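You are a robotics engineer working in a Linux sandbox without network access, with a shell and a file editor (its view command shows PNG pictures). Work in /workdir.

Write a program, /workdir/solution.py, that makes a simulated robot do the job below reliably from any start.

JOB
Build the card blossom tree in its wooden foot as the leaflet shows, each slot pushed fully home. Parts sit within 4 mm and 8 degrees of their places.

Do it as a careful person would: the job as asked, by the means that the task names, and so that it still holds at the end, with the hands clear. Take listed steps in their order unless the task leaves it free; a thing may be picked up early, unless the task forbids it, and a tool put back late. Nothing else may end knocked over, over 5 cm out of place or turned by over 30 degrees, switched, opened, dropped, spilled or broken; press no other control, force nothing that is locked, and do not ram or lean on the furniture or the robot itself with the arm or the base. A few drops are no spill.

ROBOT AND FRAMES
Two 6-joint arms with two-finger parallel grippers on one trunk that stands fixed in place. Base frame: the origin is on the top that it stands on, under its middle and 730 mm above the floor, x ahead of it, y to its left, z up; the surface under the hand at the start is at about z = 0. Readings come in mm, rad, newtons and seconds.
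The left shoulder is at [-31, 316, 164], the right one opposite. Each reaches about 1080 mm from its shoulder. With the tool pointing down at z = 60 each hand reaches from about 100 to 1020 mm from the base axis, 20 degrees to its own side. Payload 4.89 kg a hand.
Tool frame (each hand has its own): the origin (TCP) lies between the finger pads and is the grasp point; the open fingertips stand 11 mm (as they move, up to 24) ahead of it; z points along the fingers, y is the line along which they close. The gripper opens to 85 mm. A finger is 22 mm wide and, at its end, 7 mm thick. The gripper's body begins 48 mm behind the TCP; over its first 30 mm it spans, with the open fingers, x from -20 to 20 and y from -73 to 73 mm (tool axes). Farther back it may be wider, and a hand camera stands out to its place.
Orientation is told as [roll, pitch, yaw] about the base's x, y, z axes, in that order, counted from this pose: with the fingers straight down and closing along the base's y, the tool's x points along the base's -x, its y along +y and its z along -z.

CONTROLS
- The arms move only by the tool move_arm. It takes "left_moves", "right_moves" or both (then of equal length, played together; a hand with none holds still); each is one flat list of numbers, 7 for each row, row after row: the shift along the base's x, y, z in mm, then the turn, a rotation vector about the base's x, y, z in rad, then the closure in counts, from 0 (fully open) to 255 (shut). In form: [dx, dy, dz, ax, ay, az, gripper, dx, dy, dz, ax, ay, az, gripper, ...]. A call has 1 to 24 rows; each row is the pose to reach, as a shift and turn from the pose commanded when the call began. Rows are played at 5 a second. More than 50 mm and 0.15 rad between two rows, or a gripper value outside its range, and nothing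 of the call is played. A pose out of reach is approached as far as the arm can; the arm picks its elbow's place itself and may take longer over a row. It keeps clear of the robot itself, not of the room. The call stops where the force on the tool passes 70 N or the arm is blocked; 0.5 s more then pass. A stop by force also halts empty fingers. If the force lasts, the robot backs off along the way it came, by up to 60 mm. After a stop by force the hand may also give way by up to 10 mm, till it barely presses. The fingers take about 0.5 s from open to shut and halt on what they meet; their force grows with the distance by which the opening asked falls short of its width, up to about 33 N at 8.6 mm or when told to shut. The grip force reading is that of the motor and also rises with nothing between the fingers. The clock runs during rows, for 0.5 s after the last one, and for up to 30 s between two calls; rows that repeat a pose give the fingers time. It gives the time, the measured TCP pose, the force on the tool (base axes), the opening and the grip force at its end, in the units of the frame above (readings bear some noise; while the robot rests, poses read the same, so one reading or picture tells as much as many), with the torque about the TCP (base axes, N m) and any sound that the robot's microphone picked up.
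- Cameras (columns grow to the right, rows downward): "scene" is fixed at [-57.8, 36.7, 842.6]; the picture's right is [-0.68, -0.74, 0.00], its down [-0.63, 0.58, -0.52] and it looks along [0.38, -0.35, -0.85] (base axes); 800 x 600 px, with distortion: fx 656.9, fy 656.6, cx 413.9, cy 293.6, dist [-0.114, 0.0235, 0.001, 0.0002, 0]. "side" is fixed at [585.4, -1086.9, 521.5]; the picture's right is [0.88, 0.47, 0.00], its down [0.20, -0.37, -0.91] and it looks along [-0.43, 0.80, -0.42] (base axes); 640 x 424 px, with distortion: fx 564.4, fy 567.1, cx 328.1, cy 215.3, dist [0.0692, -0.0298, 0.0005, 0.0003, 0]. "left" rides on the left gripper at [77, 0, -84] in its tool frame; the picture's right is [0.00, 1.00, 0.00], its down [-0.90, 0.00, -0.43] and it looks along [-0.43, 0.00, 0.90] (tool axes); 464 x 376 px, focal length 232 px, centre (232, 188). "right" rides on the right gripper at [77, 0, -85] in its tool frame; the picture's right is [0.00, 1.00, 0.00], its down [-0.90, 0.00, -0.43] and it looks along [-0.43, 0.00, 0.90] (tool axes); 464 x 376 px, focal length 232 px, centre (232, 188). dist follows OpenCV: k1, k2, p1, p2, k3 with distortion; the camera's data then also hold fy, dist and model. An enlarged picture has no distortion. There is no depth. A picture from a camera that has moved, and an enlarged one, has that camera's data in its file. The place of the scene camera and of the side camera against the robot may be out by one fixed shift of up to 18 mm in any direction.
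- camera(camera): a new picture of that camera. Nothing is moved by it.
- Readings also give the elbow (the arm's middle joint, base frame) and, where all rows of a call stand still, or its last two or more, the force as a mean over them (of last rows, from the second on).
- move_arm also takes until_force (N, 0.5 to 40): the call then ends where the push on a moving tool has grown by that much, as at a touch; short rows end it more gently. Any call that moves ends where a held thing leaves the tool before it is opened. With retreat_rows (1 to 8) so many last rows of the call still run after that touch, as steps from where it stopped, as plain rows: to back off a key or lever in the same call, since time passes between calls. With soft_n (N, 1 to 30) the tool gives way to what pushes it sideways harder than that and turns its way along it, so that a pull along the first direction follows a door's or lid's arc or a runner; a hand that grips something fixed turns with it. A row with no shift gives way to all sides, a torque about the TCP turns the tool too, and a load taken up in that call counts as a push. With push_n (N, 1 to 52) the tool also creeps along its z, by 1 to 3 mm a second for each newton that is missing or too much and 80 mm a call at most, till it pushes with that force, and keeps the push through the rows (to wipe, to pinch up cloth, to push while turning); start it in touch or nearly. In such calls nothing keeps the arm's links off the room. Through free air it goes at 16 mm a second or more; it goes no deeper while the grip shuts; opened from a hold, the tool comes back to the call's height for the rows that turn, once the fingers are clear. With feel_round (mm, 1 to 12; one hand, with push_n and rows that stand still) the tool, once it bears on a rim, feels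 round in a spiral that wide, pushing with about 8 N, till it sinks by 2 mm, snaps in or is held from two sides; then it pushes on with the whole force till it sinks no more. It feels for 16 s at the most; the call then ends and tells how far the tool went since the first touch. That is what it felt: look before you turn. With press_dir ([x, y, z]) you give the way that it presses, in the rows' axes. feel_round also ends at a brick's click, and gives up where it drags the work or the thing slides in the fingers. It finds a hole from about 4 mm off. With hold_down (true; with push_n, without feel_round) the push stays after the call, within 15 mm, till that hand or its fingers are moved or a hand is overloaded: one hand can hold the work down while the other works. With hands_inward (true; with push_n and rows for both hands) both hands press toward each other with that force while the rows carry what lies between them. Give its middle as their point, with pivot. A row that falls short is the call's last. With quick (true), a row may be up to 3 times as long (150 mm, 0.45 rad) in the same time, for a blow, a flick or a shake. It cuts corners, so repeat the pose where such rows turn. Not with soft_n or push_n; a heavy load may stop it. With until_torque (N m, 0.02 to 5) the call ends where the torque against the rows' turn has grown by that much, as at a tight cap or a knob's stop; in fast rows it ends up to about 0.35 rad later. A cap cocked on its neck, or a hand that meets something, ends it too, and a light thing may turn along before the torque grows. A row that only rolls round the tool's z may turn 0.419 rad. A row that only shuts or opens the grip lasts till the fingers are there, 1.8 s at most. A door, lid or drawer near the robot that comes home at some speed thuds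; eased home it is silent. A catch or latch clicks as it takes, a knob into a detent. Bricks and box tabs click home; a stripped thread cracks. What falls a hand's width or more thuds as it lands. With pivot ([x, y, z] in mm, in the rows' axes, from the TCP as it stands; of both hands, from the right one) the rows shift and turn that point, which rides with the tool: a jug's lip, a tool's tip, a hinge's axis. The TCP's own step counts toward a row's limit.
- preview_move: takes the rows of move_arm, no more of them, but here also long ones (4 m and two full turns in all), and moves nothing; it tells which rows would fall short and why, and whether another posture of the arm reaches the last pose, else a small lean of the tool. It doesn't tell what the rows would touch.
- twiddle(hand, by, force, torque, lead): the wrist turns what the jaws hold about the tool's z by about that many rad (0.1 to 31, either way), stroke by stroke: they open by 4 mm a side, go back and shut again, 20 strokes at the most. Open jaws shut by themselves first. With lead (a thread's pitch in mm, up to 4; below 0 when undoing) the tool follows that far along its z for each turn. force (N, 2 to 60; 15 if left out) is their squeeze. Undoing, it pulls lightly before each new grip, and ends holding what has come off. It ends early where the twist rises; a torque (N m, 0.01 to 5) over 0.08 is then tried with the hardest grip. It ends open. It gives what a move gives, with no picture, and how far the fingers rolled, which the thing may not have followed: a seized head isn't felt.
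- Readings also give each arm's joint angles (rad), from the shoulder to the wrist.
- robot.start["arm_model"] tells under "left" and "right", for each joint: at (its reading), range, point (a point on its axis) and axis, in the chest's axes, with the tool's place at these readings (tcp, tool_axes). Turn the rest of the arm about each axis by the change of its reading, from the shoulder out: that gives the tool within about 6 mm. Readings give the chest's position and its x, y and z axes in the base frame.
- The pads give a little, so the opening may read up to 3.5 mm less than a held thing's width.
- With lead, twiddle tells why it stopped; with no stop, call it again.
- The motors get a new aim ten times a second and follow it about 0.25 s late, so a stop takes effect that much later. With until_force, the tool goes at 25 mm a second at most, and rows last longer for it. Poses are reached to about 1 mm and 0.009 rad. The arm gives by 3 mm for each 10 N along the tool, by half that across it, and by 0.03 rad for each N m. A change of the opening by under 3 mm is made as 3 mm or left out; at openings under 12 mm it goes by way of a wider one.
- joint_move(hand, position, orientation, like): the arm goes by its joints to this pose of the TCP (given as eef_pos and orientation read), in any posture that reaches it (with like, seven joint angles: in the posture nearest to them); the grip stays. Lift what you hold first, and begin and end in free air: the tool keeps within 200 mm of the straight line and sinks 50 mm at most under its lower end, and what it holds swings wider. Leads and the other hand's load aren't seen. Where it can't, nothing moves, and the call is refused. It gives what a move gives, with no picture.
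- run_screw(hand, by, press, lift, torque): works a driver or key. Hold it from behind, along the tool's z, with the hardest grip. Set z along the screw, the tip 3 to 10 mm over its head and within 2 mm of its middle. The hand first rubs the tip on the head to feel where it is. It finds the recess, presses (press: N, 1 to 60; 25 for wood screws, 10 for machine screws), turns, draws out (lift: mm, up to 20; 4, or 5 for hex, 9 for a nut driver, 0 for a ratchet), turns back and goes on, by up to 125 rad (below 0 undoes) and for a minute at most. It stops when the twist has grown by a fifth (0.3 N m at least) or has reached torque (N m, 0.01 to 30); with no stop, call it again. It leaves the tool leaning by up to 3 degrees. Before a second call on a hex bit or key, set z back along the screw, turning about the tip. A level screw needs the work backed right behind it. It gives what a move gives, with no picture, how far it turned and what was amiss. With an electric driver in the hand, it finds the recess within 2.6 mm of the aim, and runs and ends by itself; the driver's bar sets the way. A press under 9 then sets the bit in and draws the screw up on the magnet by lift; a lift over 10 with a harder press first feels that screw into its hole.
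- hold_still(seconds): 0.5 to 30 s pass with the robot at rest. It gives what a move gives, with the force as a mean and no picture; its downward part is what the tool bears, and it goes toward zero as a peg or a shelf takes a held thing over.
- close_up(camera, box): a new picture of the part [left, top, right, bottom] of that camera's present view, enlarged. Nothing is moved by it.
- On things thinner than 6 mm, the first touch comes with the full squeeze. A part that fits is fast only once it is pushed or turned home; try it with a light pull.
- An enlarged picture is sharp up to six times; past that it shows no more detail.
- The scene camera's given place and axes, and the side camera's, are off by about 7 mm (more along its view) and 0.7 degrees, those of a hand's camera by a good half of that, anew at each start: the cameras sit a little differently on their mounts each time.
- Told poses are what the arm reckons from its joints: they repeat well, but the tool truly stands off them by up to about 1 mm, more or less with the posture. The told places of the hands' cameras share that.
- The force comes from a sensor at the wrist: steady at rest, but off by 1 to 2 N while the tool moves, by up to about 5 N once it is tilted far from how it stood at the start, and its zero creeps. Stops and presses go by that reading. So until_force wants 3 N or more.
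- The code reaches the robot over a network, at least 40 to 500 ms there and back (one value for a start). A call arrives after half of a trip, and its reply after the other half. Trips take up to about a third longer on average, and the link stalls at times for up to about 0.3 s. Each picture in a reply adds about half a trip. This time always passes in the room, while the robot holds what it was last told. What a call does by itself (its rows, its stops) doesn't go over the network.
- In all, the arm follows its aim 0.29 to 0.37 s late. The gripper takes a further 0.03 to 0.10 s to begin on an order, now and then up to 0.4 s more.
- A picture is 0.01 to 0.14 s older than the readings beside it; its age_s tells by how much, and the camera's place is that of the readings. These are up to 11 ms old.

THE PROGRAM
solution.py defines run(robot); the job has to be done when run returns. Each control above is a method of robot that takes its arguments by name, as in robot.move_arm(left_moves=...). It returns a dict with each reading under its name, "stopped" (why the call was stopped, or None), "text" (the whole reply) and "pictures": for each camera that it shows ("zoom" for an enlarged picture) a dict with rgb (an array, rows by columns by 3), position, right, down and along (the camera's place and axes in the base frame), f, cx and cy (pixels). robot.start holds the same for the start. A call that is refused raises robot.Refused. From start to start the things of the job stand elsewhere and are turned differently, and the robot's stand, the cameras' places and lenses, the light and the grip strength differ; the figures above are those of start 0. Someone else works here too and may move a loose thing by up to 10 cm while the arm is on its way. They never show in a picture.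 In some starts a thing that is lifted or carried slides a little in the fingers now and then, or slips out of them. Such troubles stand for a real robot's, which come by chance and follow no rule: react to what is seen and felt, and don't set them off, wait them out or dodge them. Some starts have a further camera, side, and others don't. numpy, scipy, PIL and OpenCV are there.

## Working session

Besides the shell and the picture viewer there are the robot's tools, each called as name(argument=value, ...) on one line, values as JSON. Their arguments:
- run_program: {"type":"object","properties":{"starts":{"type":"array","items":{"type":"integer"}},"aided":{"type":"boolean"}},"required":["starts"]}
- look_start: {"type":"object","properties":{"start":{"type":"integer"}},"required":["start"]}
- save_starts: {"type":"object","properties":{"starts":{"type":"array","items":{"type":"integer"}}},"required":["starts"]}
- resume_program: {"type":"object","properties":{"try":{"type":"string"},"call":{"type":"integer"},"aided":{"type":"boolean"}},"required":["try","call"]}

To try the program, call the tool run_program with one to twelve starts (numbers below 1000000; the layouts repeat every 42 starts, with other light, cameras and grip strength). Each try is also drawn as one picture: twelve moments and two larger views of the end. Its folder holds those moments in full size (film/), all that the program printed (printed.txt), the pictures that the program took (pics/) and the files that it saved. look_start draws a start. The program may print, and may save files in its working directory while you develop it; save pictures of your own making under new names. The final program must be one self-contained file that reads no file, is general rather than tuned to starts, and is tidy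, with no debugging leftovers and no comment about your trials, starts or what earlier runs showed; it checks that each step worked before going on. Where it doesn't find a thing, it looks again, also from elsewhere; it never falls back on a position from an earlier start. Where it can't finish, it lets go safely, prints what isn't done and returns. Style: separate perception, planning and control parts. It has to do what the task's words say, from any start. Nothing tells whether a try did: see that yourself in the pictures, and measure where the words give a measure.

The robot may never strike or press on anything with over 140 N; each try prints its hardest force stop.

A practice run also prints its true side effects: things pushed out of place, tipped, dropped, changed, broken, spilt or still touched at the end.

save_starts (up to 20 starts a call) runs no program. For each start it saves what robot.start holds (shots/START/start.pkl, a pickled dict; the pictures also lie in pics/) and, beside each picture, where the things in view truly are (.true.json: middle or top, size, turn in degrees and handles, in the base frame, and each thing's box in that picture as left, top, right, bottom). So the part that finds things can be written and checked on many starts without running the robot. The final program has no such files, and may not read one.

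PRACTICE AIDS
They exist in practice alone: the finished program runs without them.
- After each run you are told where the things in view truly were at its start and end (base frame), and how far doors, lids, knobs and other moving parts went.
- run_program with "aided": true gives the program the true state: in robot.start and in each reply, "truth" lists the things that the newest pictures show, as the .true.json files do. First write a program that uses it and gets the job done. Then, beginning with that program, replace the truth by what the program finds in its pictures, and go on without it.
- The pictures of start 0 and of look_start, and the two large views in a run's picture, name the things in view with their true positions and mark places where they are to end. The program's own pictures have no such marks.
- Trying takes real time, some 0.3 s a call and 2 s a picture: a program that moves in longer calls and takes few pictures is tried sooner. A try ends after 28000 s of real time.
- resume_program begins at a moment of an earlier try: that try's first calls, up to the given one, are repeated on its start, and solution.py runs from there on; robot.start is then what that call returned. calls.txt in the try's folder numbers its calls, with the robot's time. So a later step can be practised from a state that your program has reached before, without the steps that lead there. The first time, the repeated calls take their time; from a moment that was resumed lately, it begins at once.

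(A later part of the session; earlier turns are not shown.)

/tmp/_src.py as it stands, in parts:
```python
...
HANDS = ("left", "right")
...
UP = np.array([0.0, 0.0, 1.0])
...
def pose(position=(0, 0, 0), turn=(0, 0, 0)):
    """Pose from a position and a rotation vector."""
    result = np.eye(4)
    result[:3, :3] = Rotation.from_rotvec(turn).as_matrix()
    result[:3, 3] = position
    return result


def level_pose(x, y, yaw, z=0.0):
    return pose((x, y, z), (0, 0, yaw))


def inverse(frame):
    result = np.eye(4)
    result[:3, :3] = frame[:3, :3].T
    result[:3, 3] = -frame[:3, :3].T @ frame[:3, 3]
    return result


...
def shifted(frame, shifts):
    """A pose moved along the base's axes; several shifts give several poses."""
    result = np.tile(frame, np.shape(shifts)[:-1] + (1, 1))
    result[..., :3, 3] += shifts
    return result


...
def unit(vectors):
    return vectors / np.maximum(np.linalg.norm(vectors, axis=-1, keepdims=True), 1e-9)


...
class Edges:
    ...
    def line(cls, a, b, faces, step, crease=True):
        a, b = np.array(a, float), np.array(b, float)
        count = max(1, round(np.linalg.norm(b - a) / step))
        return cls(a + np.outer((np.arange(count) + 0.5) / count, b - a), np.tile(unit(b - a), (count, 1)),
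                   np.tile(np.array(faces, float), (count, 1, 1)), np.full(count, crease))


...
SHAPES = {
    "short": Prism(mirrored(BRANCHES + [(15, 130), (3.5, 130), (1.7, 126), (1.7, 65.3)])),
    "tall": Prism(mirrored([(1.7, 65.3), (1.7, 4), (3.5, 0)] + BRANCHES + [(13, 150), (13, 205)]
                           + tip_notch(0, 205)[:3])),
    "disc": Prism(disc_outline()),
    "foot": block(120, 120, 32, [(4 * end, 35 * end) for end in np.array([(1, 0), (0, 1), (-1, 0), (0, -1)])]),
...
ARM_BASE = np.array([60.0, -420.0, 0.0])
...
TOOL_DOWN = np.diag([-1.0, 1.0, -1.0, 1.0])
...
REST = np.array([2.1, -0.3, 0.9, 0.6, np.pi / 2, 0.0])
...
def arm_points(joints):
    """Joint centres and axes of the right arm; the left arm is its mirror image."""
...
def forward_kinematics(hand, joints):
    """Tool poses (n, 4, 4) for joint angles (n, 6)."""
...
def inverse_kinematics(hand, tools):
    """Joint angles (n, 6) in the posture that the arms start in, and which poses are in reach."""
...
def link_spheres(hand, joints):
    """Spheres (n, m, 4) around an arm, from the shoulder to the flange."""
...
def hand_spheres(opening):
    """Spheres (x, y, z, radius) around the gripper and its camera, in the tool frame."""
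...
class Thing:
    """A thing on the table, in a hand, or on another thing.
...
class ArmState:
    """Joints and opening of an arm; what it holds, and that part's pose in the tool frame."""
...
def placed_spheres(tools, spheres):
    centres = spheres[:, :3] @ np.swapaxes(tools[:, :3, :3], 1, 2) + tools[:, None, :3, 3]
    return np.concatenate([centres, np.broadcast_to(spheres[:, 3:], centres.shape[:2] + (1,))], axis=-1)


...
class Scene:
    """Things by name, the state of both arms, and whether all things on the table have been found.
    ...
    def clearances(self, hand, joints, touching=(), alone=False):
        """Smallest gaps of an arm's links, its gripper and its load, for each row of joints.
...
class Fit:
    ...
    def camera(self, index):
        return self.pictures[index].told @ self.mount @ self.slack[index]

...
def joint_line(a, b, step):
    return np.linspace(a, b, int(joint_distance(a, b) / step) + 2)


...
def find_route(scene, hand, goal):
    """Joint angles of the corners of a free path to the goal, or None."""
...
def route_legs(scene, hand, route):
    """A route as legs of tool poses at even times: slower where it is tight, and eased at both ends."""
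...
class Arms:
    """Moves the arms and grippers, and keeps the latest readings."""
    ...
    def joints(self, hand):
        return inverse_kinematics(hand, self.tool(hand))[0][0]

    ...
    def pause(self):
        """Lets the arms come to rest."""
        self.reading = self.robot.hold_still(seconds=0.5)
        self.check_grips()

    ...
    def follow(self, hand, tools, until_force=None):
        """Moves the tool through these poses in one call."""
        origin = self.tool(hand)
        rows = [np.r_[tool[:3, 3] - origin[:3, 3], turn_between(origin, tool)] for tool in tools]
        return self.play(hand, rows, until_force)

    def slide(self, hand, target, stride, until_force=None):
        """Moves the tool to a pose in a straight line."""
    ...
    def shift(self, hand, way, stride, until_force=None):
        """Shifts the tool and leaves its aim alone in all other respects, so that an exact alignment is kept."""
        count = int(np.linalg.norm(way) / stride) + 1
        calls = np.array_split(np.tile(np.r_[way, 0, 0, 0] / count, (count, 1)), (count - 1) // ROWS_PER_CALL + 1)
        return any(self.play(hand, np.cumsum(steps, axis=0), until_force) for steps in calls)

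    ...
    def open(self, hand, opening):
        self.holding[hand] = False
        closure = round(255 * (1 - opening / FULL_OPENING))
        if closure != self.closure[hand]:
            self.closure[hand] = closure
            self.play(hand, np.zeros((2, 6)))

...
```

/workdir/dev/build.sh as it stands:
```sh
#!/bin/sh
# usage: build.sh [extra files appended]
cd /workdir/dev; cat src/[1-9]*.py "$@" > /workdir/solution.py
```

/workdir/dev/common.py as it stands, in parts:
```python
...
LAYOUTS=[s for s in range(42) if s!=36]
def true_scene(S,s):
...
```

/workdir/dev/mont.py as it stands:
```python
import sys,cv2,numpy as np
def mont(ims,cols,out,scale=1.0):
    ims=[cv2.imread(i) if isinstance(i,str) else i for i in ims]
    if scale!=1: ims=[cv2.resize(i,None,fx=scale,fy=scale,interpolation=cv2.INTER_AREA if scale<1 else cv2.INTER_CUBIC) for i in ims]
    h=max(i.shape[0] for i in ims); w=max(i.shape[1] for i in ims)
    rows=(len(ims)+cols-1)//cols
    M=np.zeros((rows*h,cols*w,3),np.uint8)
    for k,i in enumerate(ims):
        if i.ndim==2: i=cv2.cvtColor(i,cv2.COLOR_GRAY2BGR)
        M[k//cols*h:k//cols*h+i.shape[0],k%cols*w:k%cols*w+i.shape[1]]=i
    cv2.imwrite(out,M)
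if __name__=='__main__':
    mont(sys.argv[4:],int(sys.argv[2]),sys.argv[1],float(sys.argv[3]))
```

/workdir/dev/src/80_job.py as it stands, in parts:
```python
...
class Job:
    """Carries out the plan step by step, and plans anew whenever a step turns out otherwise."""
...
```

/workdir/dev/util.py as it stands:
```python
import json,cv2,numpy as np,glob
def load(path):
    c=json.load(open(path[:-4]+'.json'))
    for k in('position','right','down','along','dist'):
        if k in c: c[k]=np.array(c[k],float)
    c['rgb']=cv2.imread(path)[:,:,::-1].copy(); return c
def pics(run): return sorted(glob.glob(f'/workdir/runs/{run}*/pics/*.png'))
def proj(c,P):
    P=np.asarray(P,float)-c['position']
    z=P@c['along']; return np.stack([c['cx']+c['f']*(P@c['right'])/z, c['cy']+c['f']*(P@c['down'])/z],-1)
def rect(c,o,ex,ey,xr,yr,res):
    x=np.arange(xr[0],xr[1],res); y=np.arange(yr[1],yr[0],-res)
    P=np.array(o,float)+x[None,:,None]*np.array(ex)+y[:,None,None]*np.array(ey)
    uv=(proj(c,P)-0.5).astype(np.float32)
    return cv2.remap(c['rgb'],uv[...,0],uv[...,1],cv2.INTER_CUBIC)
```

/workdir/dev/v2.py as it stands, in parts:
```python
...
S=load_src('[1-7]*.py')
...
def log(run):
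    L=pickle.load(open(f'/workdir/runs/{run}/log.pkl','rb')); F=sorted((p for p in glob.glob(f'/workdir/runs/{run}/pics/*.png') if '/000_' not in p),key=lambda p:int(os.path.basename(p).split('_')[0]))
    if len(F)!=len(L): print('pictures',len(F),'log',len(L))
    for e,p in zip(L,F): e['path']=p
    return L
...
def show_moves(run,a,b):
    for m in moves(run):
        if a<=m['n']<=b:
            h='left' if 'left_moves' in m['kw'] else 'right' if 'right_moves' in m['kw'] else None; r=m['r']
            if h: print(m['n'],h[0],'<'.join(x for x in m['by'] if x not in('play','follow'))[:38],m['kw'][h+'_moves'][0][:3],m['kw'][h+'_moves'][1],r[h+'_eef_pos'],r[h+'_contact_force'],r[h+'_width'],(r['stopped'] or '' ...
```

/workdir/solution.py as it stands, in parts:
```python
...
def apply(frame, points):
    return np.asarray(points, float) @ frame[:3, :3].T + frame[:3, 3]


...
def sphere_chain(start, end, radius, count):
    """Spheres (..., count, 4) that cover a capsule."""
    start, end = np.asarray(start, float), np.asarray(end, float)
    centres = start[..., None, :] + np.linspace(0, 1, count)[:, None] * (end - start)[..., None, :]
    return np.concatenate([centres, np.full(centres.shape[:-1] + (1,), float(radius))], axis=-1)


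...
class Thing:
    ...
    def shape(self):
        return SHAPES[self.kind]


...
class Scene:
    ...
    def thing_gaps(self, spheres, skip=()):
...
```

View /tmp/m.png

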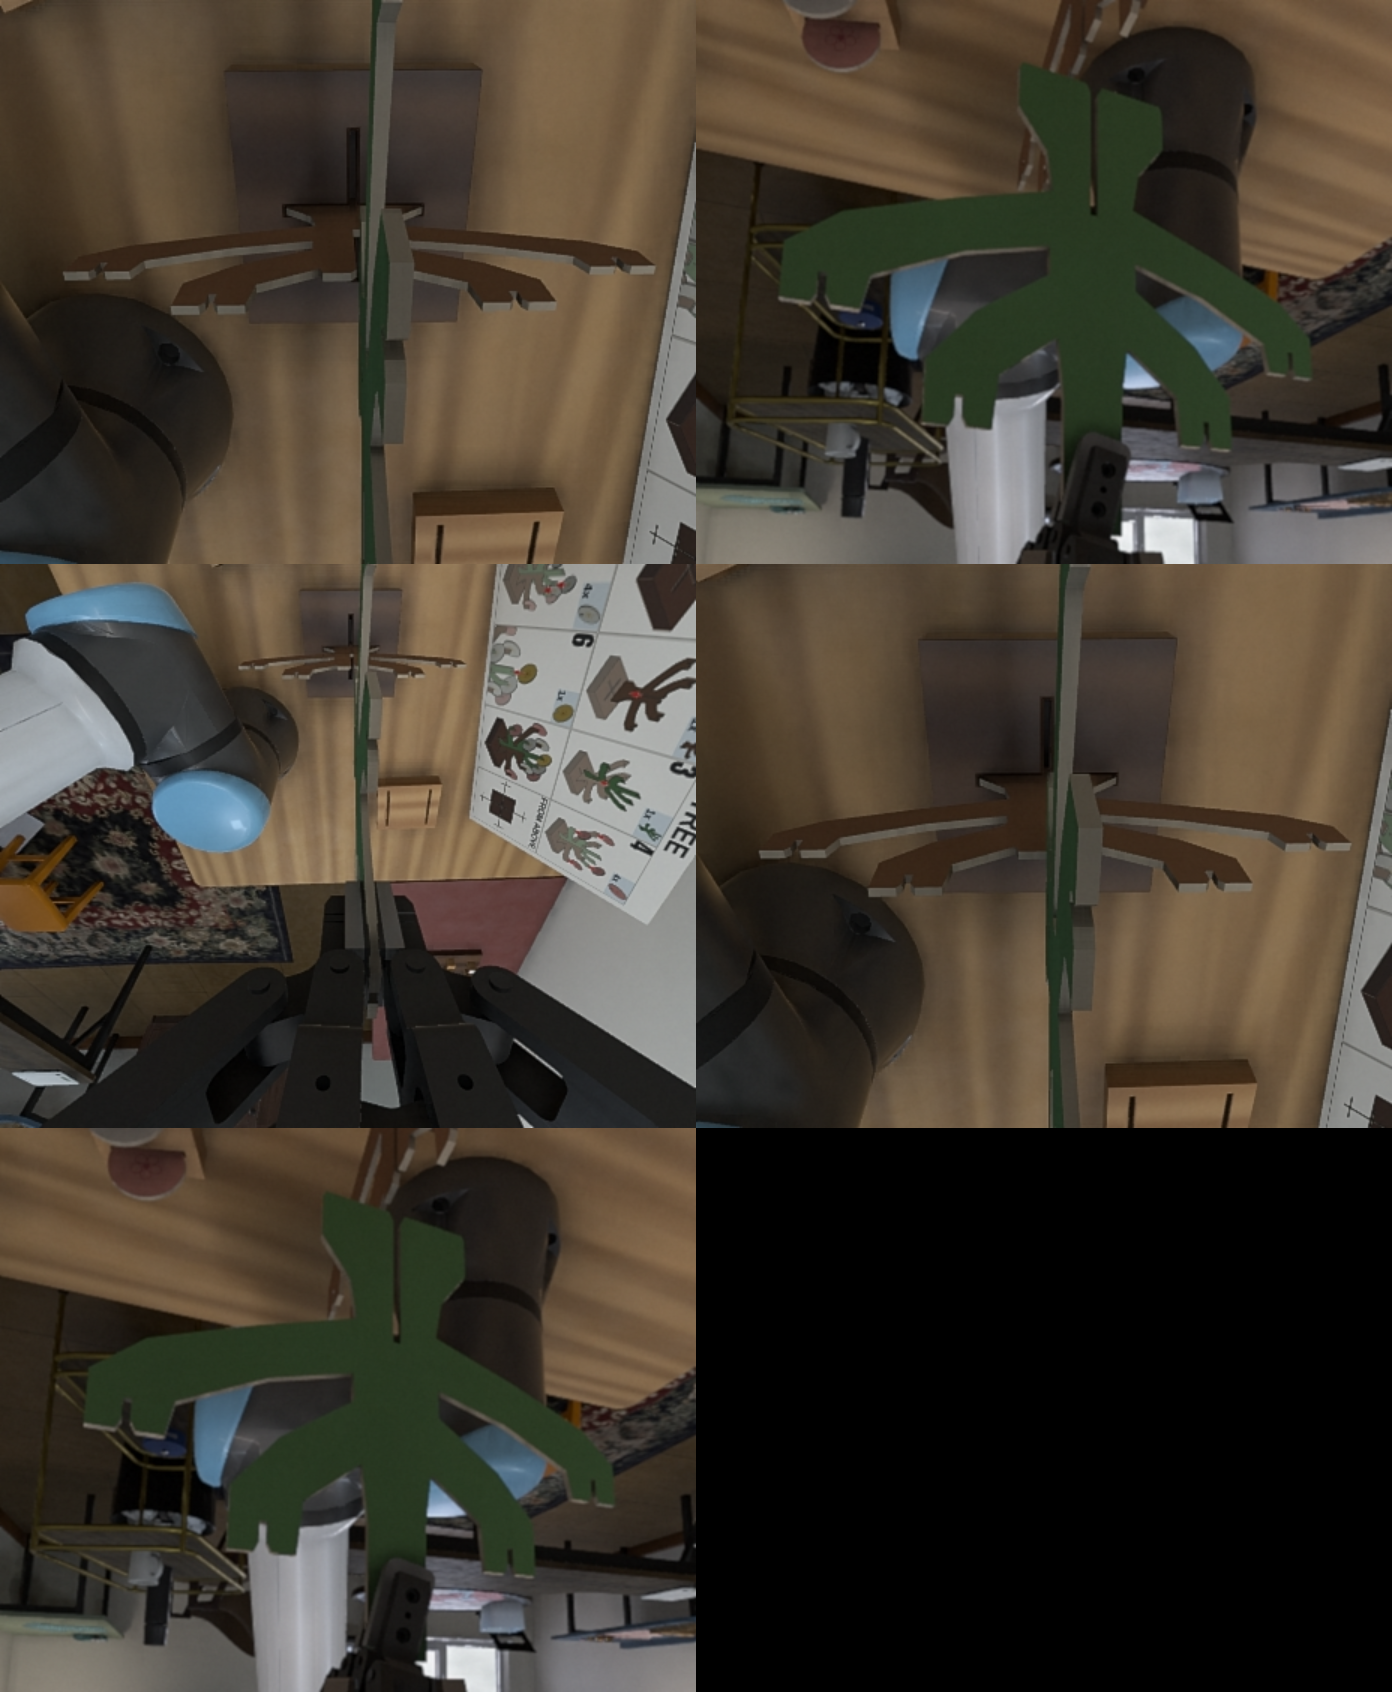

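```bash
cd /workdir; sed -n '138,147p' runs/022_start44/calls.txt | cut -c1-150; cat > dev/x_probe.py <<'E'


def run(robot):
    arms=Arms(robot); arms.closure={'left':204,'right':255}
    def go(q,step=12.0):
        a=arms.joints('right'); line=joint_line(a,np.array(q),step)[1:]
        txt=''
        for i in range(0,len(line),23):
            arms.follow('right',forward_kinematics('right',line[i:i+23]))
            txt+=' '.join(l[-10:] for l in arms.reading['text'].split('\n') if 'leant' in l)
        return txt
    def card():
        for cam in ('scene','left','right'):
            t=[t for t in robot.camera(camera=cam).get('truth') or [] if 'short' in t['name']]
            if t: return t[0]
    def tip(t):
        a=np.radians(t['yaw']); c=np.array(t['centre'][:2]); d=118*np.array([np.cos(a),np.sin(a)])
        return min((c+d,c-d),key=lambda p:np.linalg.norm(p-ARM_BASE[:2]))
    def local(p,h):
        v=p-ARM_BASE[:2]; return v@[np.cos(h),np.sin(h)],v@[-np.sin(h),np.cos(h)]
    q=arms.joints('right'); print(q.round(2))
    q[0]+=0.3; go(q)
    t=card()
    for lean in (-0.69,-0.3,0.1,0.5,-1.0):
        p=tip(t); v=p-ARM_BASE[:2]; r=np.linalg.norm(v); az=np.arctan2(v[1],v[0])
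        far=az-np.arccos(min(115/r,1)); near=az-np.arccos(52/r)
        bend=max(1.1-lean,0.5) if lean>-0.9 else 2.2
        Q=lambda h:[h,lean,bend,lean+bend,1.57,1.5]
        q=arms.joints('right'); q[0]=far; go(q); go(Q(far))
        txt=go(Q(near),5.0); arms.pause()
        t=card(); h=arms.joints('right')[0]
        print(lean,'h',round(h,3),'before',np.round(local(p,h)),'after',np.round(local(tip(t),h)),t['centre'],t['yaw'],t['tilt'],txt)
        go(Q(far))
E
dev/build.sh x_probe.py
```

```text
138 315.5 s move_arm
139 316.8 s hold_still
140 318.0 s move_arm
141 319.3 s hold_still
142 320.5 s move_arm
143 321.8 s hold_still
144 323.0 s move_arm
145 327.4 s move_arm
146 329.7 s move_arm
147 331.0 s hold_still
```

resume_program(try="022_start44", call=143, aided=true)

```text
start 44: the program crashed; ended at 468 s after 40 calls; force stops 1, the hardest at 84 N; side effects: trunk tall is still touched; picture: runs/023_start44/film.png
truly, at the start (base frame, mm): tree foot middle [205.0, -332.0, 16.0], turned -21.0 degrees; short trunk card middle [279.0, -546.0, 93.0], turned -90.0 degrees; tall trunk card middle [349.0, -545.0, 113.0], turned -90.0 degrees; blossom disc middle [74.0, -174.0, 35.0], turned -74.0 degrees; blossom disc middle [110.0, -164.0, 35.0], turned -74.0 degrees; blossom disc middle [147.0, -154.0, 35.0], turned -74.0 degrees; blossom disc middle [184.0, -143.0, 35.0], turned -74.0 degrees; blossom disc middle [220.0, -133.0, 35.0], turned -74.0 degrees; blossom disc middle [296.0, -92.0, 35.0], turned -78.0 degrees; blossom disc middle [333.0, -84.0, 35.0], turned -78.0 degrees; blossom disc middle [370.0, -76.0, 35.0], turned -78.0 degrees; blossom disc middle [407.0, -68.0, 35.0], turned -78.0 degrees; leaflet middle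 [508.0, -371.0, 133.0], turned -84.0 degrees; blossom rack middle [351.0, -80.0, 12.0], turned -78.0 degrees; middle post middle [325.0, 93.0, 72.0], turned 90.0 degrees; trunk stand middle [313.0, -546.0, 15.0], turned -90.0 degrees
truly, at the end (base frame, mm): tree foot middle [263.0, -315.0, 16.0], turned 16.0 degrees; short trunk card middle [262.0, -315.0, 95.0], turned 16.0 degrees; tall trunk card middle [642.0, -94.0, 400.0], turned -69.0 degrees; blossom disc middle [74.0, -174.0, 35.0], turned -74.0 degrees; blossom disc middle [110.0, -164.0, 35.0], turned -74.0 degrees; blossom disc middle [147.0, -154.0, 35.0], turned -74.0 degrees; blossom disc middle [184.0, -143.0, 35.0], turned -74.0 degrees; blossom disc middle [220.0, -133.0, 35.0], turned -74.0 degrees; blossom disc middle [296.0, -92.0, 35.0], turned -78.0 degrees; blossom disc middle [333.0, -84.0, 35.0], turned -78.0 degrees; blossom disc middle [370.0, -76.0, 35.0], turned -78.0 degrees; blossom disc middle [407.0, -68.0, 35.0], turned -78.0 degrees
[ 0.28 -0.69  1.99  1.23  1.82  1.89]
-0.69 h 0.062 before [ 51. 126.] after [ 75. 115.] [246.0, -301.0, 95.0] 0.0 2 up to 16 Nup to 17 N
-0.3 h -0.133 before [ 52. 127.] after [ 72. 105.] [262.0, -309.0, 96.0] 8.0 3 up to 15 Nup to 10 N
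0.1 h -0.312 before [ 52. 116.] after [65. 95.] [264.0, -317.0, 95.0] 16.0 2  up to 8 N up to 8 N
Traceback (most recent call last):
  File "solution.py", line 2037, in run
    txt=go(Q(near),5.0); arms.pause()
  File "solution.py", line 2016, in go
    arms.follow('right',forward_kinematics('right',line[i:i+23]))
    ~~~~~~~~~~~^^^^^^^^^^^^^^^^^^^^^^^^^^^^^^^^^^^^^^^^^^^^^^^^^^
  File "solution.py", line 1661, in follow
    return self.play(hand, rows, until_force)
           ~~~~~~~~~^^^^^^^^^^^^^^^^^^^^^^^^^
  File "solution.py", line 1652, in play
    raise Trouble(f"the {hand} arm was stopped: {stopped}")
<run_path>.Trouble: the right arm was stopped: stopped in row 3 (right hand): the force on the tool passed its limit at 84 N (the readings are from after the stop); the commanded pose is now the measured one
```

```bash
cd /workdir
cat > dev/x_probe.py <<'E'


import pickle
def run(robot):
    arms=Arms(robot); H='left'
    for h in HANDS: arms.shift(h,150*UP,30.0)
    def scene(): return Scene({}, {h:ArmState(arms.joints(h),3.0) for h in HANDS},known=False)
    def go(hand,q):
        sc=scene(); route=find_route(sc,hand,np.array(q))
        if route is None: return False
        for leg in route_legs(sc,hand,route): arms.follow(hand,leg)
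        return True
    def leant(): return ' '.join(l for l in arms.reading['text'].split('\n') if 'leant' in l)
    go('right',REST); arms.open(H,0.0)
    tool=pose((640,250,560),(0,-np.pi/2,0))@TOOL_DOWN
    print(go(H,inverse_kinematics(H,tool)[0][0]),arms.tool(H)[:3,2].round(2))
    for _ in range(4):
        if arms.shift(H,np.array([40.,0,0]),3.0,4.0): break
    wall=arms.tool(H)[0,3]+24-abs(arms.reading['left_contact_force'][0])/3.3
    print('wall',wall,arms.reading['left_contact_force'])
    arms.shift(H,np.array([640-arms.tool(H)[0,3],0,0]),20.0)
    rng=np.random.default_rng(1); out=[]; want=[31,32,34,36,37,40,41,44]*2+[31,36,40,41]
    for idx in want:
        for _ in range(40000):
            q=rng.uniform([-0.7,0.1,0.5,-1,0.4,-2],[0.7,1.0,1.6,4.6,2.7,2]); L=link_spheres(H,q)[0]; T=forward_kinematics(H,q)
            G=placed_spheres(T,hand_spheres(3.0))[0]; x=L[:,0]+L[:,3]
            if np.argmax(x)!=idx or (G[:,0]+G[:,3]).max()>x.max()-5 or min(G[:,2].min(),L[28:,2].min())<380: continue
            Ts=shifted(T[0],np.outer([650-x.max(),wall-50-x.max(),wall+4-x.max()],[1,0,0])); J,ok=inverse_kinematics(H,Ts)
            if ok.all() and np.abs(J[1]-q).max()<0.35 and np.min(scene().clearances(H,J[:1]))>40: break
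        else: print(idx,'none'); continue
        try:
            if not go(H,J[0]): print(idx,'no route'); continue
            arms.slide(H,Ts[1],15.0); rec=[]
            for k in range(15):
                arms.shift(H,np.array([4.,0,0]),5.0); q=arms.joints(H); L=link_spheres(H,q)[0]; x=L[:,0]+L[:,3]
                rec.append((q,leant(),arms.reading['left_contact_force']))
                if leant() or abs(arms.reading['left_contact_force'][0])>9: break
            print(idx,np.argmax(x),'gap',round(wall-x.max(),1),leant()[9:].replace('leant on something',''),arms.reading['left_contact_force'][0]); out.append((wall,rec))
            arms.slide(H,Ts[0],15.0)
        except Trouble as e: print(idx,e); arms.shift(H,np.array([-50.,0,0]),15.0)
        pickle.dump(out,open('probe.pkl','wb'))
E
dev/build.sh x_probe.py; python - <<'E'
import sys; sys.path.insert(0,'/workdir/dev')
from v2 import *
L=S.link_spheres('right',np.array([0,0,np.pi/2,np.pi/2,np.pi/2,0]))[0]
for i in range(28,45): print(i,L[i])
E
```

```text
28 [ 345.09 -413.    589.     44.  ]
29 [ 380.73 -413.    589.     44.  ]
30 [ 416.36 -413.    589.     44.  ]
31 [ 452. -413.  589.   44.]
32 [ 452. -426.  589.   43.]
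33 [ 452. -391.  589.   43.]
34 [ 452. -356.  589.   43.]
35 [ 452. -321.  589.   43.]
36 [ 452. -286.  589.   43.]
37 [ 432. -286.  589.   43.]
38 [ 472. -286.  589.   43.]
39 [ 512. -286.  589.   43.]
40 [ 552. -286.  589.   43.]
41 [ 552. -286.  609.   43.]
42 [ 552. -286.  574.   43.]
43 [ 552. -286.  539.   43.]
44 [ 552. -286.  504.   43.]
```

run_program(starts=[44], aided=true)

```text
start 44: the program ran to its end; ended at 465 s after 152 calls; force stops 0; side effects: none; picture: runs/024_start44/film.png
truly, at the start (base frame, mm): tree foot middle [205.0, -332.0, 16.0], turned -21.0 degrees; short trunk card middle [279.0, -546.0, 93.0], turned -90.0 degrees; tall trunk card middle [349.0, -545.0, 113.0], turned -90.0 degrees; blossom disc middle [74.0, -174.0, 35.0], turned -74.0 degrees; blossom disc middle [110.0, -164.0, 35.0], turned -74.0 degrees; blossom disc middle [147.0, -154.0, 35.0], turned -74.0 degrees; blossom disc middle [184.0, -143.0, 35.0], turned -74.0 degrees; blossom disc middle [220.0, -133.0, 35.0], turned -74.0 degrees; blossom disc middle [296.0, -92.0, 35.0], turned -78.0 degrees; blossom disc middle [333.0, -84.0, 35.0], turned -78.0 degrees; blossom disc middle [370.0, -76.0, 35.0], turned -78.0 degrees; blossom disc middle [407.0, -68.0, 35.0], turned -78.0 degrees; leaflet middle [508.0, -371.0, 133.0], turned -84.0 degrees; blossom rack middle [351.0, -80.0, 12.0], turned -78.0 degrees; middle post middle [325.0, 93.0, 72.0], turned 90.0 degrees; trunk stand middle [313.0, -546.0, 15.0], turned -90.0 degrees
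truly, at the end (base frame, mm): tree foot middle [205.0, -332.0, 16.0], turned -21.0 degrees; short trunk card middle [279.0, -546.0, 93.0], turned -90.0 degrees; tall trunk card middle [349.0, -545.0, 113.0], turned -90.0 degrees; blossom disc middle [74.0, -174.0, 35.0], turned -74.0 degrees; blossom disc middle [110.0, -164.0, 35.0], turned -74.0 degrees; blossom disc middle [147.0, -154.0, 35.0], turned -74.0 degrees; blossom disc middle [184.0, -143.0, 35.0], turned -74.0 degrees; blossom disc middle [220.0, -133.0, 35.0], turned -74.0 degrees; blossom disc middle [296.0, -92.0, 35.0], turned -78.0 degrees; blossom disc middle [333.0, -84.0, 35.0], turned -78.0 degrees; blossom disc middle [370.0, -76.0, 35.0], turned -78.0 degrees; blossom disc middle [407.0, -68.0, 35.0], turned -78.0 degrees
True [ 1. -0. -0.]
wall 700.1090909090909 [0.3, -1.6, 1.4]
31 the left arm was stopped: stopped in row 1 (left hand): the arm was blocked (forearm on something outside); the commanded pose is now the measured one
32 the left arm was stopped: stopped in row 1 (left hand): the arm was blocked (forearm on something outside); the commanded pose is now the measured one
34 none
36 none
37 the left arm was stopped: stopped in row 1 (left hand): the arm was blocked (forearm on something outside); the commanded pose is now the measured one
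40 none
41 41 gap 2.0 wrist , up to 8 N -0.3
44 none
31 31 gap 25.0 forearm , up to 55 N 0.0
32 the left arm was stopped: stopped in row 1 (left hand): the arm was blocked (forearm on something outside); the commanded pose is now the measured one
34 none
36 none
37 37 gap 1.4 forearm , up to 29 N 0.1
40 none
41 the left arm was stopped: stopped in row 1 (left hand): the arm was blocked (forearm on something outside); the commanded pose is now the measured one
44 none
31 the left arm was stopped: stopped in row 1 (left hand): the arm was blocked (forearm on something outside); the commanded pose is now the measured one
36 none
40 none
41 41 gap -0.8 wrist , up to 32 N 0.6
```

```bash
cd /workdir; cat > dev/x_probe.py <<'E'


import pickle
def run(robot):
    arms=Arms(robot); H='left'; wall=700
    for h in HANDS: arms.shift(h,150*UP,30.0)
    def scene(): return Scene({}, {h:ArmState(arms.joints(h),17.0) for h in HANDS},known=False)
    def go(hand,q):
        sc=scene(); route=find_route(sc,hand,np.array(q))
        if route is None: return False
        for leg in route_legs(sc,hand,route): arms.follow(hand,leg)
        return True
    def leant(): return ' '.join(l for l in arms.reading['text'].split('\n') if 'leant' in l)
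    go('right',REST); arms.open(H,17.0)
    rng=np.random.default_rng(1); out=[]
    Q=rng.uniform([-0.9,0.0,0.4,-1,0.4,-2.6],[0.9,1.1,1.9,4.6,2.7,2.6],(60000,6)); L=link_spheres(H,Q); T=forward_kinematics(H,Q)
    G=placed_spheres(T,hand_spheres(17.0)); X=L[...,0]+L[...,3]; GX=(G[...,0]+G[...,3]).max(1)
    fore=X[:,31]; knee=X[:,32:38].max(1); neck=X[:,38:].max(1); high=np.minimum(G[...,2].min(1),L[:,28:,2].min(1))>380
    toward=T[:,0,:3]
    sets=[('fore',(fore+20>np.maximum(np.maximum(knee,neck),GX)),fore+45)]*6+[('knee',(knee>fore+45)&(knee>np.maximum(neck,GX)),knee+15)]*4
    sets+=[('neck',(neck>fore+45)&(neck>np.maximum(knee,GX)+5),neck+15)]*5
    for d in [(1,0,0),(1,0,.5),(1,0,1),(1,0,2),(1,1,0.3),(1,-1,0.8),(0,1,0.3),(0,-1,0.7),(0,1,1.3),(0,1,3),(-1,0,0.25),(-1,0,.6),(-1,1,.6),(-1,0,2)]:
        sets.append(('hand',(toward@unit(np.array(d,float))>0.993)&(GX>np.maximum(np.maximum(knee,neck),fore+35)),GX+20))
    for name,mask,x in sets:
        for i in rng.permutation(np.flatnonzero(mask&high))[:300]:
            Ts=shifted(T[i],np.outer([660-x[i],wall-x[i],wall+45-x[i]],[1,0,0])); J,ok=inverse_kinematics(H,Ts)
            if ok.all() and np.abs(J[1]-Q[i]).max()<0.35 and np.min(scene().clearances(H,J[:1]))>35: break
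        else: print(name,'none'); continue
        txt=''
        try:
            if not go(H,J[0]): print(name,'no route'); continue
            arms.slide(H,Ts[1],12.0)
            if name=='hand': arms.shift(H,np.array([45.,0,0]),2.0,4.0); arms.pause()
            else:
                for k in range(14):
                    arms.shift(H,np.array([3.,0,0]),5.0)
                    if leant() or abs(arms.reading['left_contact_force'][0])>9: break
        except Trouble as e: txt=str(e)[50:105]
        q=arms.joints(H); l=link_spheres(H,q)[0]; xx=l[:,0]+l[:,3]; g=placed_spheres(arms.tool(H)[None],hand_spheres(17.0))[0]
        print(name,np.argmax(xx),'gaps',np.round(wall-np.array([xx[31],xx[32:38].max(),xx[38:].max(),(g[:,0]+g[:,3]).max()])),arms.tool(H)[0,:3].round(1) if name=='hand' else '',leant()[9:].replace('leant on something',''),txt,arms.reading['left_contact_force'][0])
        out.append((name,q,leant(),txt,arms.reading['left_contact_force']))
        pickle.dump(out,open('probe.pkl','wb'))
        arms.shift(H,np.array([-60.,0,0]),15.0)
E
dev/build.sh x_probe.py
```

```text
(no output)
```

run_program(starts=[44], aided=true)

```text
start 44: the program ran to its end; ended at 618 s after 270 calls; force stops 0; side effects: pressed on wally- with the arm or base; picture: runs/025_start44/film.png
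truly, at the start (base frame, mm): tree foot middle [205.0, -332.0, 16.0], turned -21.0 degrees; short trunk card middle [279.0, -546.0, 93.0], turned -90.0 degrees; tall trunk card middle [349.0, -545.0, 113.0], turned -90.0 degrees; blossom disc middle [74.0, -174.0, 35.0], turned -74.0 degrees; blossom disc middle [110.0, -164.0, 35.0], turned -74.0 degrees; blossom disc middle [147.0, -154.0, 35.0], turned -74.0 degrees; blossom disc middle [184.0, -143.0, 35.0], turned -74.0 degrees; blossom disc middle [220.0, -133.0, 35.0], turned -74.0 degrees; blossom disc middle [296.0, -92.0, 35.0], turned -78.0 degrees; blossom disc middle [333.0, -84.0, 35.0], turned -78.0 degrees; blossom disc middle [370.0, -76.0, 35.0], turned -78.0 degrees; blossom disc middle [407.0, -68.0, 35.0], turned -78.0 degrees; leaflet middle [508.0, -371.0, 133.0], turned -84.0 degrees; blossom rack middle [351.0, -80.0, 12.0], turned -78.0 degrees; middle post middle [325.0, 93.0, 72.0], turned 90.0 degrees; trunk stand middle [313.0, -546.0, 15.0], turned -90.0 degrees
truly, at the end (base frame, mm): tree foot middle [205.0, -332.0, 16.0], turned -21.0 degrees; short trunk card middle [279.0, -546.0, 93.0], turned -90.0 degrees; tall trunk card middle [349.0, -545.0, 113.0], turned -90.0 degrees; blossom disc middle [74.0, -174.0, 35.0], turned -74.0 degrees; blossom disc middle [110.0, -164.0, 35.0], turned -74.0 degrees; blossom disc middle [147.0, -154.0, 35.0], turned -74.0 degrees; blossom disc middle [184.0, -143.0, 35.0], turned -74.0 degrees; blossom disc middle [220.0, -133.0, 35.0], turned -74.0 degrees; blossom disc middle [296.0, -92.0, 35.0], turned -78.0 degrees; blossom disc middle [333.0, -84.0, 35.0], turned -78.0 degrees; blossom disc middle [370.0, -76.0, 35.0], turned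 -78.0 degrees; blossom disc middle [407.0, -68.0, 35.0], turned -78.0 degrees
fore 32 gaps [35. 34. 73. 42.]  forearm , up to 81 N and): the arm was blocked (forearm on something outside 1.7
fore 32 gaps [ 35.  33.  79. 217.]  forearm , up to 73 N and): the arm was blocked (forearm on something outside -1.7
fore 37 gaps [25. 13. 51. 83.]  forearm , up to 15 N  0.4
fore 41 gaps [ 36.  36.  28. 115.]  forearm , up to 74 N and): the arm was blocked (forearm on something outside 0.5
fore 32 gaps [ 25.  24.  37. 133.]  forearm , up to 78 N and): the arm was blocked (forearm on something outside -0.4
fore 32 gaps [ 35.  33.  90. 130.]  forearm , up to 83 N and): the arm was blocked (forearm on something outside 0.6
knee 37 gaps [56.  1. 20. 51.]  forearm , up to 18 N and): the arm was blocked; the commanded pose is now th 1.3
knee 37 gaps [78. 12. 48. 15.]  forearm , up to 80 N and): the arm was blocked (forearm on something outside 0.1
knee 37 gaps [61. 11. 48. 35.]  forearm , up to 82 N and): the arm was blocked (forearm on something outside 0.7
knee 37 gaps [75. 13. 32. 52.]  forearm , up to 68 N and): the arm was blocked (forearm on something outside 0.6
neck 41 gaps [45. 41. -2. 22.]  wrist , up to 25 N  0.8
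neck 41 gaps [78. 77. -1. 46.]  wrist , up to 78 N and): the arm was blocked (hand on something outside);  -1.1
neck 41 gaps [129.  93.  -2.  48.]  wrist , up to 56 N  -0.2
neck 41 gaps [57. 54. -0. 45.]  wrist , up to 67 N and): the arm was blocked (hand on something outside);  -1.0
neck 41 gaps [106.  67.   0.  44.]  wrist , up to 21 N  0.0
hand 44 gaps [103. 101.  59.  -8.] [ 1.  -0.   0.1]   1.0
hand 44 gaps [117. 111.  69. -10.] [ 0.9 -0.1  0.5]   0.4
hand 44 gaps [279. 208.  92.   2.] [ 0.7 -0.1  0.7]   -0.3
hand 44 gaps [198. 154. 123.   2.] [0.5 0.1 0.9]   0.5
hand 44 gaps [89. 84. 51. -6.] [0.8 0.6 0.3]   0.0
hand 37 gaps [133.  56.  59.   0.] [ 0.6 -0.6  0.5]   -3.0
hand 44 gaps [149. 148.  51.  -3.] [-0.   0.9  0.4]   0.5
hand 44 gaps [287. 199.  83.  -2.] [-0.1 -0.8  0.6]   0.4
hand 44 gaps [318. 232. 102.  -2.] [0.  0.7 0.7]   0.2
hand 44 gaps [224. 224. 137.  -0.] [-0.   0.2  1. ]   0.8
hand 44 gaps [130. 129.  31.  -5.] [-0.9 -0.1  0.3]   -0.1
hand 44 gaps [248. 165.  59.   2.] [-0.9  0.1  0.5]   -0.7
hand 44 gaps [195. 107.  37.   2.] [-0.7  0.7  0.3]   0.4
hand 44 gaps [222. 168. 122.   2.] [-0.5  0.   0.9]   1.0
```

```bash
cd /workdir; cat > /tmp/a.py <<'E'
import sys; sys.path.insert(0,'/workdir/dev')
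from v2 import *
out=pickle.load(open('runs/025_start44/probe.pkl','rb'))
out+=[('old',r[-1][0],r[-1][1],'',0) for w,r in pickle.load(open('runs/024_start44/probe.pkl','rb'))]
for name,q,l,txt,f in out:
    if name=='hand': continue
    sh,el,wr,side,fw,tx,tz=(v[0] for v in S.arm_points(q))
    ax=S.unit(wr-el); n=np.cross(side,ax); knee=wr+134*side; neck=knee+100*fw
    print(name,'fore dir(ax,side,n)',np.array([ax[0],side[0],n[0]]),'h',round(700-wr[0],1),'| knee dir(side,fw,n)',np.array([side[0],fw[0],np.cross(side,fw)[0]]),'h',round(700-knee[0],1),'| neck (fw,tz)',np.array([fw[0],tz[0]]),round(700-neck[0],1),l[9:16])
E
python /tmp/a.py
```

```text
fore fore dir(ax,side,n) [ 0.94 -0.18 -0.29] h 77.8 | knee dir(side,fw,n) [-0.18 -0.69  0.7 ] h 102.5 | neck (fw,tz) [-0.69  0.39] 171.9 forearm
fore fore dir(ax,side,n) [ 0.96 -0.27  0.07] h 77.6 | knee dir(side,fw,n) [-0.27 -0.46 -0.85] h 113.3 | neck (fw,tz) [-0.46 -0.88] 159.1 forearm
fore fore dir(ax,side,n) [ 0.97 -0.04  0.22] h 69.0 | knee dir(side,fw,n) [-0.04 -0.96  0.28] h 74.9 | neck (fw,tz) [-0.96  0.13] 170.7 forearm
fore fore dir(ax,side,n) [ 0.93 -0.01  0.36] h 79.5 | knee dir(side,fw,n) [-0.01 -0.03 -1.  ] h 81.0 | neck (fw,tz) [-0.03 -0.65] 84.2 forearm
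fore fore dir(ax,side,n) [ 0.99 -0.13  0.02] h 68.0 | knee dir(side,fw,n) [-0.13 -0.08 -0.99] h 86.1 | neck (fw,tz) [-0.08 -0.7 ] 94.4 forearm
fore fore dir(ax,side,n) [ 0.95 -0.27  0.13] h 77.4 | knee dir(side,fw,n) [-0.27 -0.95  0.12] h 113.8 | neck (fw,tz) [-0.95 -0.04] 209.2 forearm
knee fore dir(ax,side,n) [0.91 0.37 0.17] h 102.6 | knee dir(side,fw,n) [ 0.37 -0.46 -0.81] h 53.4 | neck (fw,tz) [-0.46 -0.14] 99.2 forearm
knee fore dir(ax,side,n) [0.9  0.39 0.21] h 124.8 | knee dir(side,fw,n) [ 0.39 -0.9   0.19] h 72.9 | neck (fw,tz) [-0.9   0.34] 163.0 forearm
knee fore dir(ax,side,n) [0.95 0.26 0.16] h 106.8 | knee dir(side,fw,n) [ 0.26 -0.92  0.29] h 72.2 | neck (fw,tz) [-0.92  0.39] 164.4 forearm
knee fore dir(ax,side,n) [ 0.9   0.42 -0.12] h 121.9 | knee dir(side,fw,n) [ 0.42 -0.47 -0.78] h 65.8 | neck (fw,tz) [-0.47 -0.13] 112.7 forearm
neck fore dir(ax,side,n) [ 0.92 -0.37 -0.12] h 86.3 | knee dir(side,fw,n) [-0.37  0.9   0.22] h 135.9 | neck (fw,tz) [ 0.9  -0.24] 45.6 wrist l
neck fore dir(ax,side,n) [ 0.96 -0.13  0.24] h 121.1 | knee dir(side,fw,n) [-0.13  0.89 -0.44] h 138.4 | neck (fw,tz) [ 0.89 -0.36] 49.5 wrist l
neck fore dir(ax,side,n) [0.89 0.29 0.35] h 175.5 | knee dir(side,fw,n) [ 0.29  0.88 -0.38] h 136.4 | neck (fw,tz) [ 0.88 -0.37] 48.6 wrist l
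neck fore dir(ax,side,n) [ 0.89 -0.27  0.37] h 99.0 | knee dir(side,fw,n) [-0.27  0.85 -0.46] h 135.2 | neck (fw,tz) [ 0.85 -0.41] 50.7 wrist l
neck fore dir(ax,side,n) [0.9  0.32 0.3 ] h 151.9 | knee dir(side,fw,n) [ 0.32  0.58 -0.75] h 109.7 | neck (fw,tz) [ 0.58 -0.4 ] 51.4 wrist l
old fore dir(ax,side,n) [ 0.92 -0.02  0.4 ] h 125.9 | knee dir(side,fw,n) [-0.02  0.72 -0.7 ] h 129.3 | neck (fw,tz) [ 0.72 -0.64] 57.6 wrist l
old fore dir(ax,side,n) [ 0.96 -0.05  0.27] h 68.5 | knee dir(side,fw,n) [-0.05 -0.35 -0.93] h 75.4 | neck (fw,tz) [-0.35 -0.48] 110.5 forearm
old fore dir(ax,side,n) [0.91 0.3  0.28] h 92.7 | knee dir(side,fw,n) [ 0.3  -0.43 -0.85] h 52.8 | neck (fw,tz) [-0.43 -0.42] 95.4 forearm
old fore dir(ax,side,n) [0.96 0.06 0.27] h 105.5 | knee dir(side,fw,n) [ 0.06  0.5  -0.87] h 98.0 | neck (fw,tz) [ 0.5  -0.31] 48.2 wrist l
```

```bash
cd /workdir
cat > /tmp/a.py <<'E'
import sys; sys.path.insert(0,'/workdir/dev')
from v2 import *
R=[]
for s in LAYOUTS:
    sc,d=true_scene(S,s); row=[s]
    for n in ('foot','stand','rack5','short'):
        t=sc.things[n]; P=S.apply(t.pose,t.shape.edges.points); r=np.hypot(P[:,0]-60,P[:,1]+420); row.append(round(r.min()))
    row.append(round(np.hypot(*(sc.things['foot'].pose[:2,3]-[60,-420]))))
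    # start posture gap of upper arm sphere to things
    sh,el,wr,side,*_=(v[0] for v in S.arm_points(sc.arms['right'].joints))
    row.append(round(float(sc.thing_gaps(S.sphere_chain(sh+138*side,el+138*side,84,12)[None]).min())))
    R.append(row)
R=np.array(R); print('s foot stand rack5 short centre uppergap'); print(R[np.argsort(R[:,1])][:14]); print(R.min(0))
E
python /tmp/a.py; ls runs/020_start40; sed -n '/^def run/,$p' runs/020_start40/solution.py | tail -50
```

```text
s foot stand rack5 short centre uppergap
[[  2  86 217 209 217 170  60]
 [ 40 100 156 249 141 176  60]
 [ 22 105 195 289 155 186  60]
 [  4 106 124 280 140 173  53]
 [ 31 110 163 172  91 183  51]
 [ 28 115 268 382 284 199  60]
 [  8 131 306 299 280 192  52]
 [ 24 135 174 275 172 199  48]
 [ 35 141 152 283  86 226  60]
 [ 13 142 229 401 243 220  49]
 [  0 148 231 227 158 233  60]
 [  5 154 265 277 281 216  59]
 [  6 158 214 230 210 233  60]
 [ 23 158 186 215 137 235  60]]
[  0  86 107 172  86 170  27]
calls.txt
film
film.png
pics
prev.pkl
printed.txt
solution.py
Job.perform=perform
MOVES=[]
_play=Arms.play
def play(self,hand,tools,until_force=None):
    import sys
    before=self.tool(hand)
    try: return _play(self,hand,tools,until_force)
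    finally:
        r=self.reading; f=sys._getframe(1); names=[]
        while f and len(names)<5: names.append(f.f_code.co_name); f=f.f_back
        MOVES.append(dict(hand=hand,before=before,aim=tools[-1],n=len(tools),got=self.tool(hand),force=self.force(hand),torque=r.get(hand+'_ft_torque'),width=self.width(hand),stopped=r['stopped'],clock=r['clock'],by=names,text=[l for l in r.get('text','').split('\n') if not l.startswith(('left','right','chest','clock'))],truth=r.get('truth'),part=self.holding[hand]))
Arms.play=play
def run(robot):
    t=time.time(); job=Job(robot)
    try: job.build()
    finally:
        pickle.dump(LOG,open('log.pkl','wb')); pickle.dump(MOVES,open('moves.pkl','wb')); print('real',round(time.time()-t),'clock',job.arms.reading['clock'])

import pickle,time
def run(robot):
    job=Job(robot); arms=job.arms; t0=time.time()
    for hand in HANDS:
        arms.slide(hand, shifted(arms.tool(hand), 150 * UP), stride=30); arms.open(hand, WORK_OPENING)
    rng=np.random.default_rng(1); out=[]
    for h,N in (('left',900),('right',500)):
        o=OTHER[h]; job.rest(o)
        hub=np.array([0.5,-0.1,1.2,1.1,np.pi/2,0.0]); job.go(h,hub)
        origin=arms.tool(h); ol=job.scene.arm_spheres(o); hs=hand_spheres(17.)
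        others=np.concatenate([MAST_SPHERES,fixed_spheres(o),ol])
        n=0
        while n<N:
            p=np.array([rng.uniform(-50,520),rng.uniform(-800,350),rng.uniform(25,400)]); az=rng.uniform(-np.pi,np.pi)
            tool=pose(p,np.array([np.cos(az),np.sin(az),0])*rng.uniform(0,1.05))@level_pose(0,0,rng.uniform(-np.pi,np.pi))@TOOL_DOWN
            q,ok=inverse_kinematics(h,tool)
            if not ok[0]: continue
            L=link_spheres(h,q); G=placed_spheres(tool[None],hs)
            trunk=np.concatenate([fixed_spheres(h)[None],L],1)
            g=[sphere_gaps(L[:,:20],others).min(),sphere_gaps(L[:,20:],others).min(),sphere_gaps(G,others).min(),sphere_gaps(L[:,37:],trunk[:,:22]).min(),sphere_gaps(G,trunk[:,:41]).min()]
            k=int(np.argmin(g))
            if not -25<g[k]<(35 if k==0 else 15): continue
            if k==0 and rng.random()<0.5: continue
            q=q[0]; mid=np.r_[0.6*q[0]+0.4*hub[0] if q[0]>0.5 else q[0],hub[1:5],q[5]]
            Q=np.concatenate([np.linspace(hub,mid,7)[1:],mid+np.outer(1-np.linspace(1,0,19)[1:]**1.7,q-mid)])
            T=forward_kinematics(h,Q)
            rows=[np.r_[t[:3,3]-origin[:3,3],turn_between(origin,t),200] for t in T]
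            try: txt=robot.preview_move(**{h+'_moves':np.ravel(rows).tolist()})['text']
            except robot.Refused as e: txt='REFUSED '+str(e)
            out.append((h,Q,arms.joints(o),txt)); n+=1
            if time.time()-t0>(700 if h=='left' else 1100): break
    pickle.dump(out,open('prev.pkl','wb')); print(len(out),time.time()-t0)
```

```bash
cd /workdir; cat > /tmp/a.py <<'E'
import sys; sys.path.insert(0,'/workdir/dev')
from v2 import *
show_moves('022_start44',88,116)
e=[e for e in log('022_start44') if e['n']==108][0]; print(e['arms']['left'],e['arms']['right'][:3])
E
python /tmp/a.py
```

```text
88 l shift<align<approach<take_hold<pick [-0.15, -0.58, -0.0] 1 [278.7, -539.9, 183.8] [1.0, 0.4, -0.2] 17.2 
90 l shift<align<approach<take_hold<pick [-0.75, 0.12, -0.0] 1 [277.1, -539.8, 183.4] [0.6, 0.0, -0.7] 17.2 
91 l shift<go_to_height<take_hold<pick<perf [-0.0, -0.0, -44.96] 12 [277.1, -539.8, 138.6] [0.9, 0.4, 0.5] 17.2 
92 l open<grip<take_hold<pick<perform [0.0, 0.0, 0.0] 2 [277.1, -539.8, 138.7] [1.0, -0.2, 1.1] 2.9 
94 l shift<pick<perform<build<run [0.0, 0.0, 45.0] 7 [276.9, -539.9, 183.6] [0.4, 0.2, -0.4] 2.9 
95 l go<go_to<approach<place [-78.05, 210.44, 122.06] 12 [199.3, -329.3, 305.3] [0.8, -0.6, -0.1] 2.9 
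98 l shift<go_to_height<approach<place<perf [-0.0, -0.0, -119.64] 10 [200.0, -329.6, 186.0] [0.9, -0.8, 0.2] 2.9 
101 l slide<align<approach<place [-1.25, 0.45, -0.54] 1 [198.4, -329.1, 185.0] [0.9, -1.0, 0.3] 2.9 
103 l shift<go_to_height<place<perform<build [-0.0, -0.0, -16.34] 6 [198.4, -328.9, 169.6] [0.6, -0.6, 0.2] 2.9 
104 l shift<go_to_height<place<perform<build [-0.0, -0.0, -32.94] 23 [198.6, -329.4, 140.6] [0.5, -1.0, 1.4] 2.9 stopped in row 23 (left hand):
105 l open<place<perform<build<run [0.0, 0.0, 0.0] 2 [198.6, -329.4, 140.6] [0.4, -0.9, 0.8] 16.7 
106 l shift<go_to_height<place<perform<build [0.0, 0.0, 45.06] 6 [198.5, -329.1, 185.7] [0.7, -0.6, 0.0] 16.7 
109 l go<go_to<approach<take_hold [5.33, -2.13, 121.44] 8 [203.1, -331.4, 307.7] [-0.2, -0.5, 0.2] 16.7 
112 l shift<go_to_height<approach<take_hold< [-0.0, -0.0, -120.56] 11 [203.0, -331.5, 186.9] [0.2, -0.9, 0.3] 16.7 
115 l slide<align<approach<take_hold [1.92, 0.18, 0.01] 1 [205.1, -331.1, 187.1] [-0.3, -1.1, 0.1] 16.7 
(array([1.34, 0.59, 1.38, 2.28, 2.  , 0.92]), 16.7, None, None) (array([ 2.1 , -0.3 ,  0.9 ,  0.6 ,  1.57,  0.86]), 3.0, 'tall')
```

```bash
cd /workdir; cat > /tmp/a.py <<'E'
import sys; sys.path.insert(0,'/workdir/dev')
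from v2 import *
import base64
e=[e for e in log('022_start44') if e['n']==97][0]
blob=base64.b64encode(pickle.dumps(dict(things=e['things'],arms=e['arms']))).decode()
open('dev/x_probe.py','w').write('''

import pickle,base64
E=pickle.loads(base64.b64decode("%s"))
def run(robot):
    job=Job(robot); arms=job.arms; arms.closure={'left':255,'right':255}
    job.table=Scene({n:Thing(*t) for n,t in E['things'].items()},{h:ArmState(*a) for h,a in E['arms'].items()})
    hold=job.table.arms['left'].hold; outline=SHAPES['short'].edges.points
    for heading in (2.1,2.85,1.2):
        job.go('right',np.r_[heading,REST[1:5],0.86])
        for z,az in ((100,0.2),(135,0.2),(165,0.2),(210,0.2),(135,-0.9),(135,1.0)):
            d=np.array([np.cos(az),np.sin(az),0]); done=False
            for flip,tilt in itertools.product((1,-1),(0.45,0.25,0.1)):
                card=level_pose(0,0,az+(flip<0)*np.pi)@pose(turn=(0,-flip*tilt,0)); P=apply(card,outline); tip=P[np.argmin(P@d)]
                start=shifted(card,ARM_BASE+125*d+z*UP-tip)@inverse(hold)
                J,ok=inverse_kinematics('left',shifted(start,np.outer((0,-65),d)))
                if ok.all() and np.min(job.scene.clearances('left',J[:1]))>8 and np.min(job.scene.clearances('left',J[1:])[:2])>3 and find_route(job.scene,'left',J[0]) is not None:
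                    job.go('left',J[0]); hit=arms.shift('left',-65*d,2.0,3.5); arms.pause()
                    P=apply(arms.tool('left')@hold,outline); r=np.hypot(*(P-ARM_BASE)[:,:2].T)
                    print(heading,'az',az,'z',P[np.argmin(r),2].round(),'r',r.min().round(1),hit,arms.reading['left_contact_force'],arms.reading['left_width'])
                    arms.slide('left',start,10.0); done=True; break
            if not done: print(heading,z,az,'none')
''' % blob)
E
python /tmp/a.py; dev/build.sh x_probe.py
```

```text
(no output)
```

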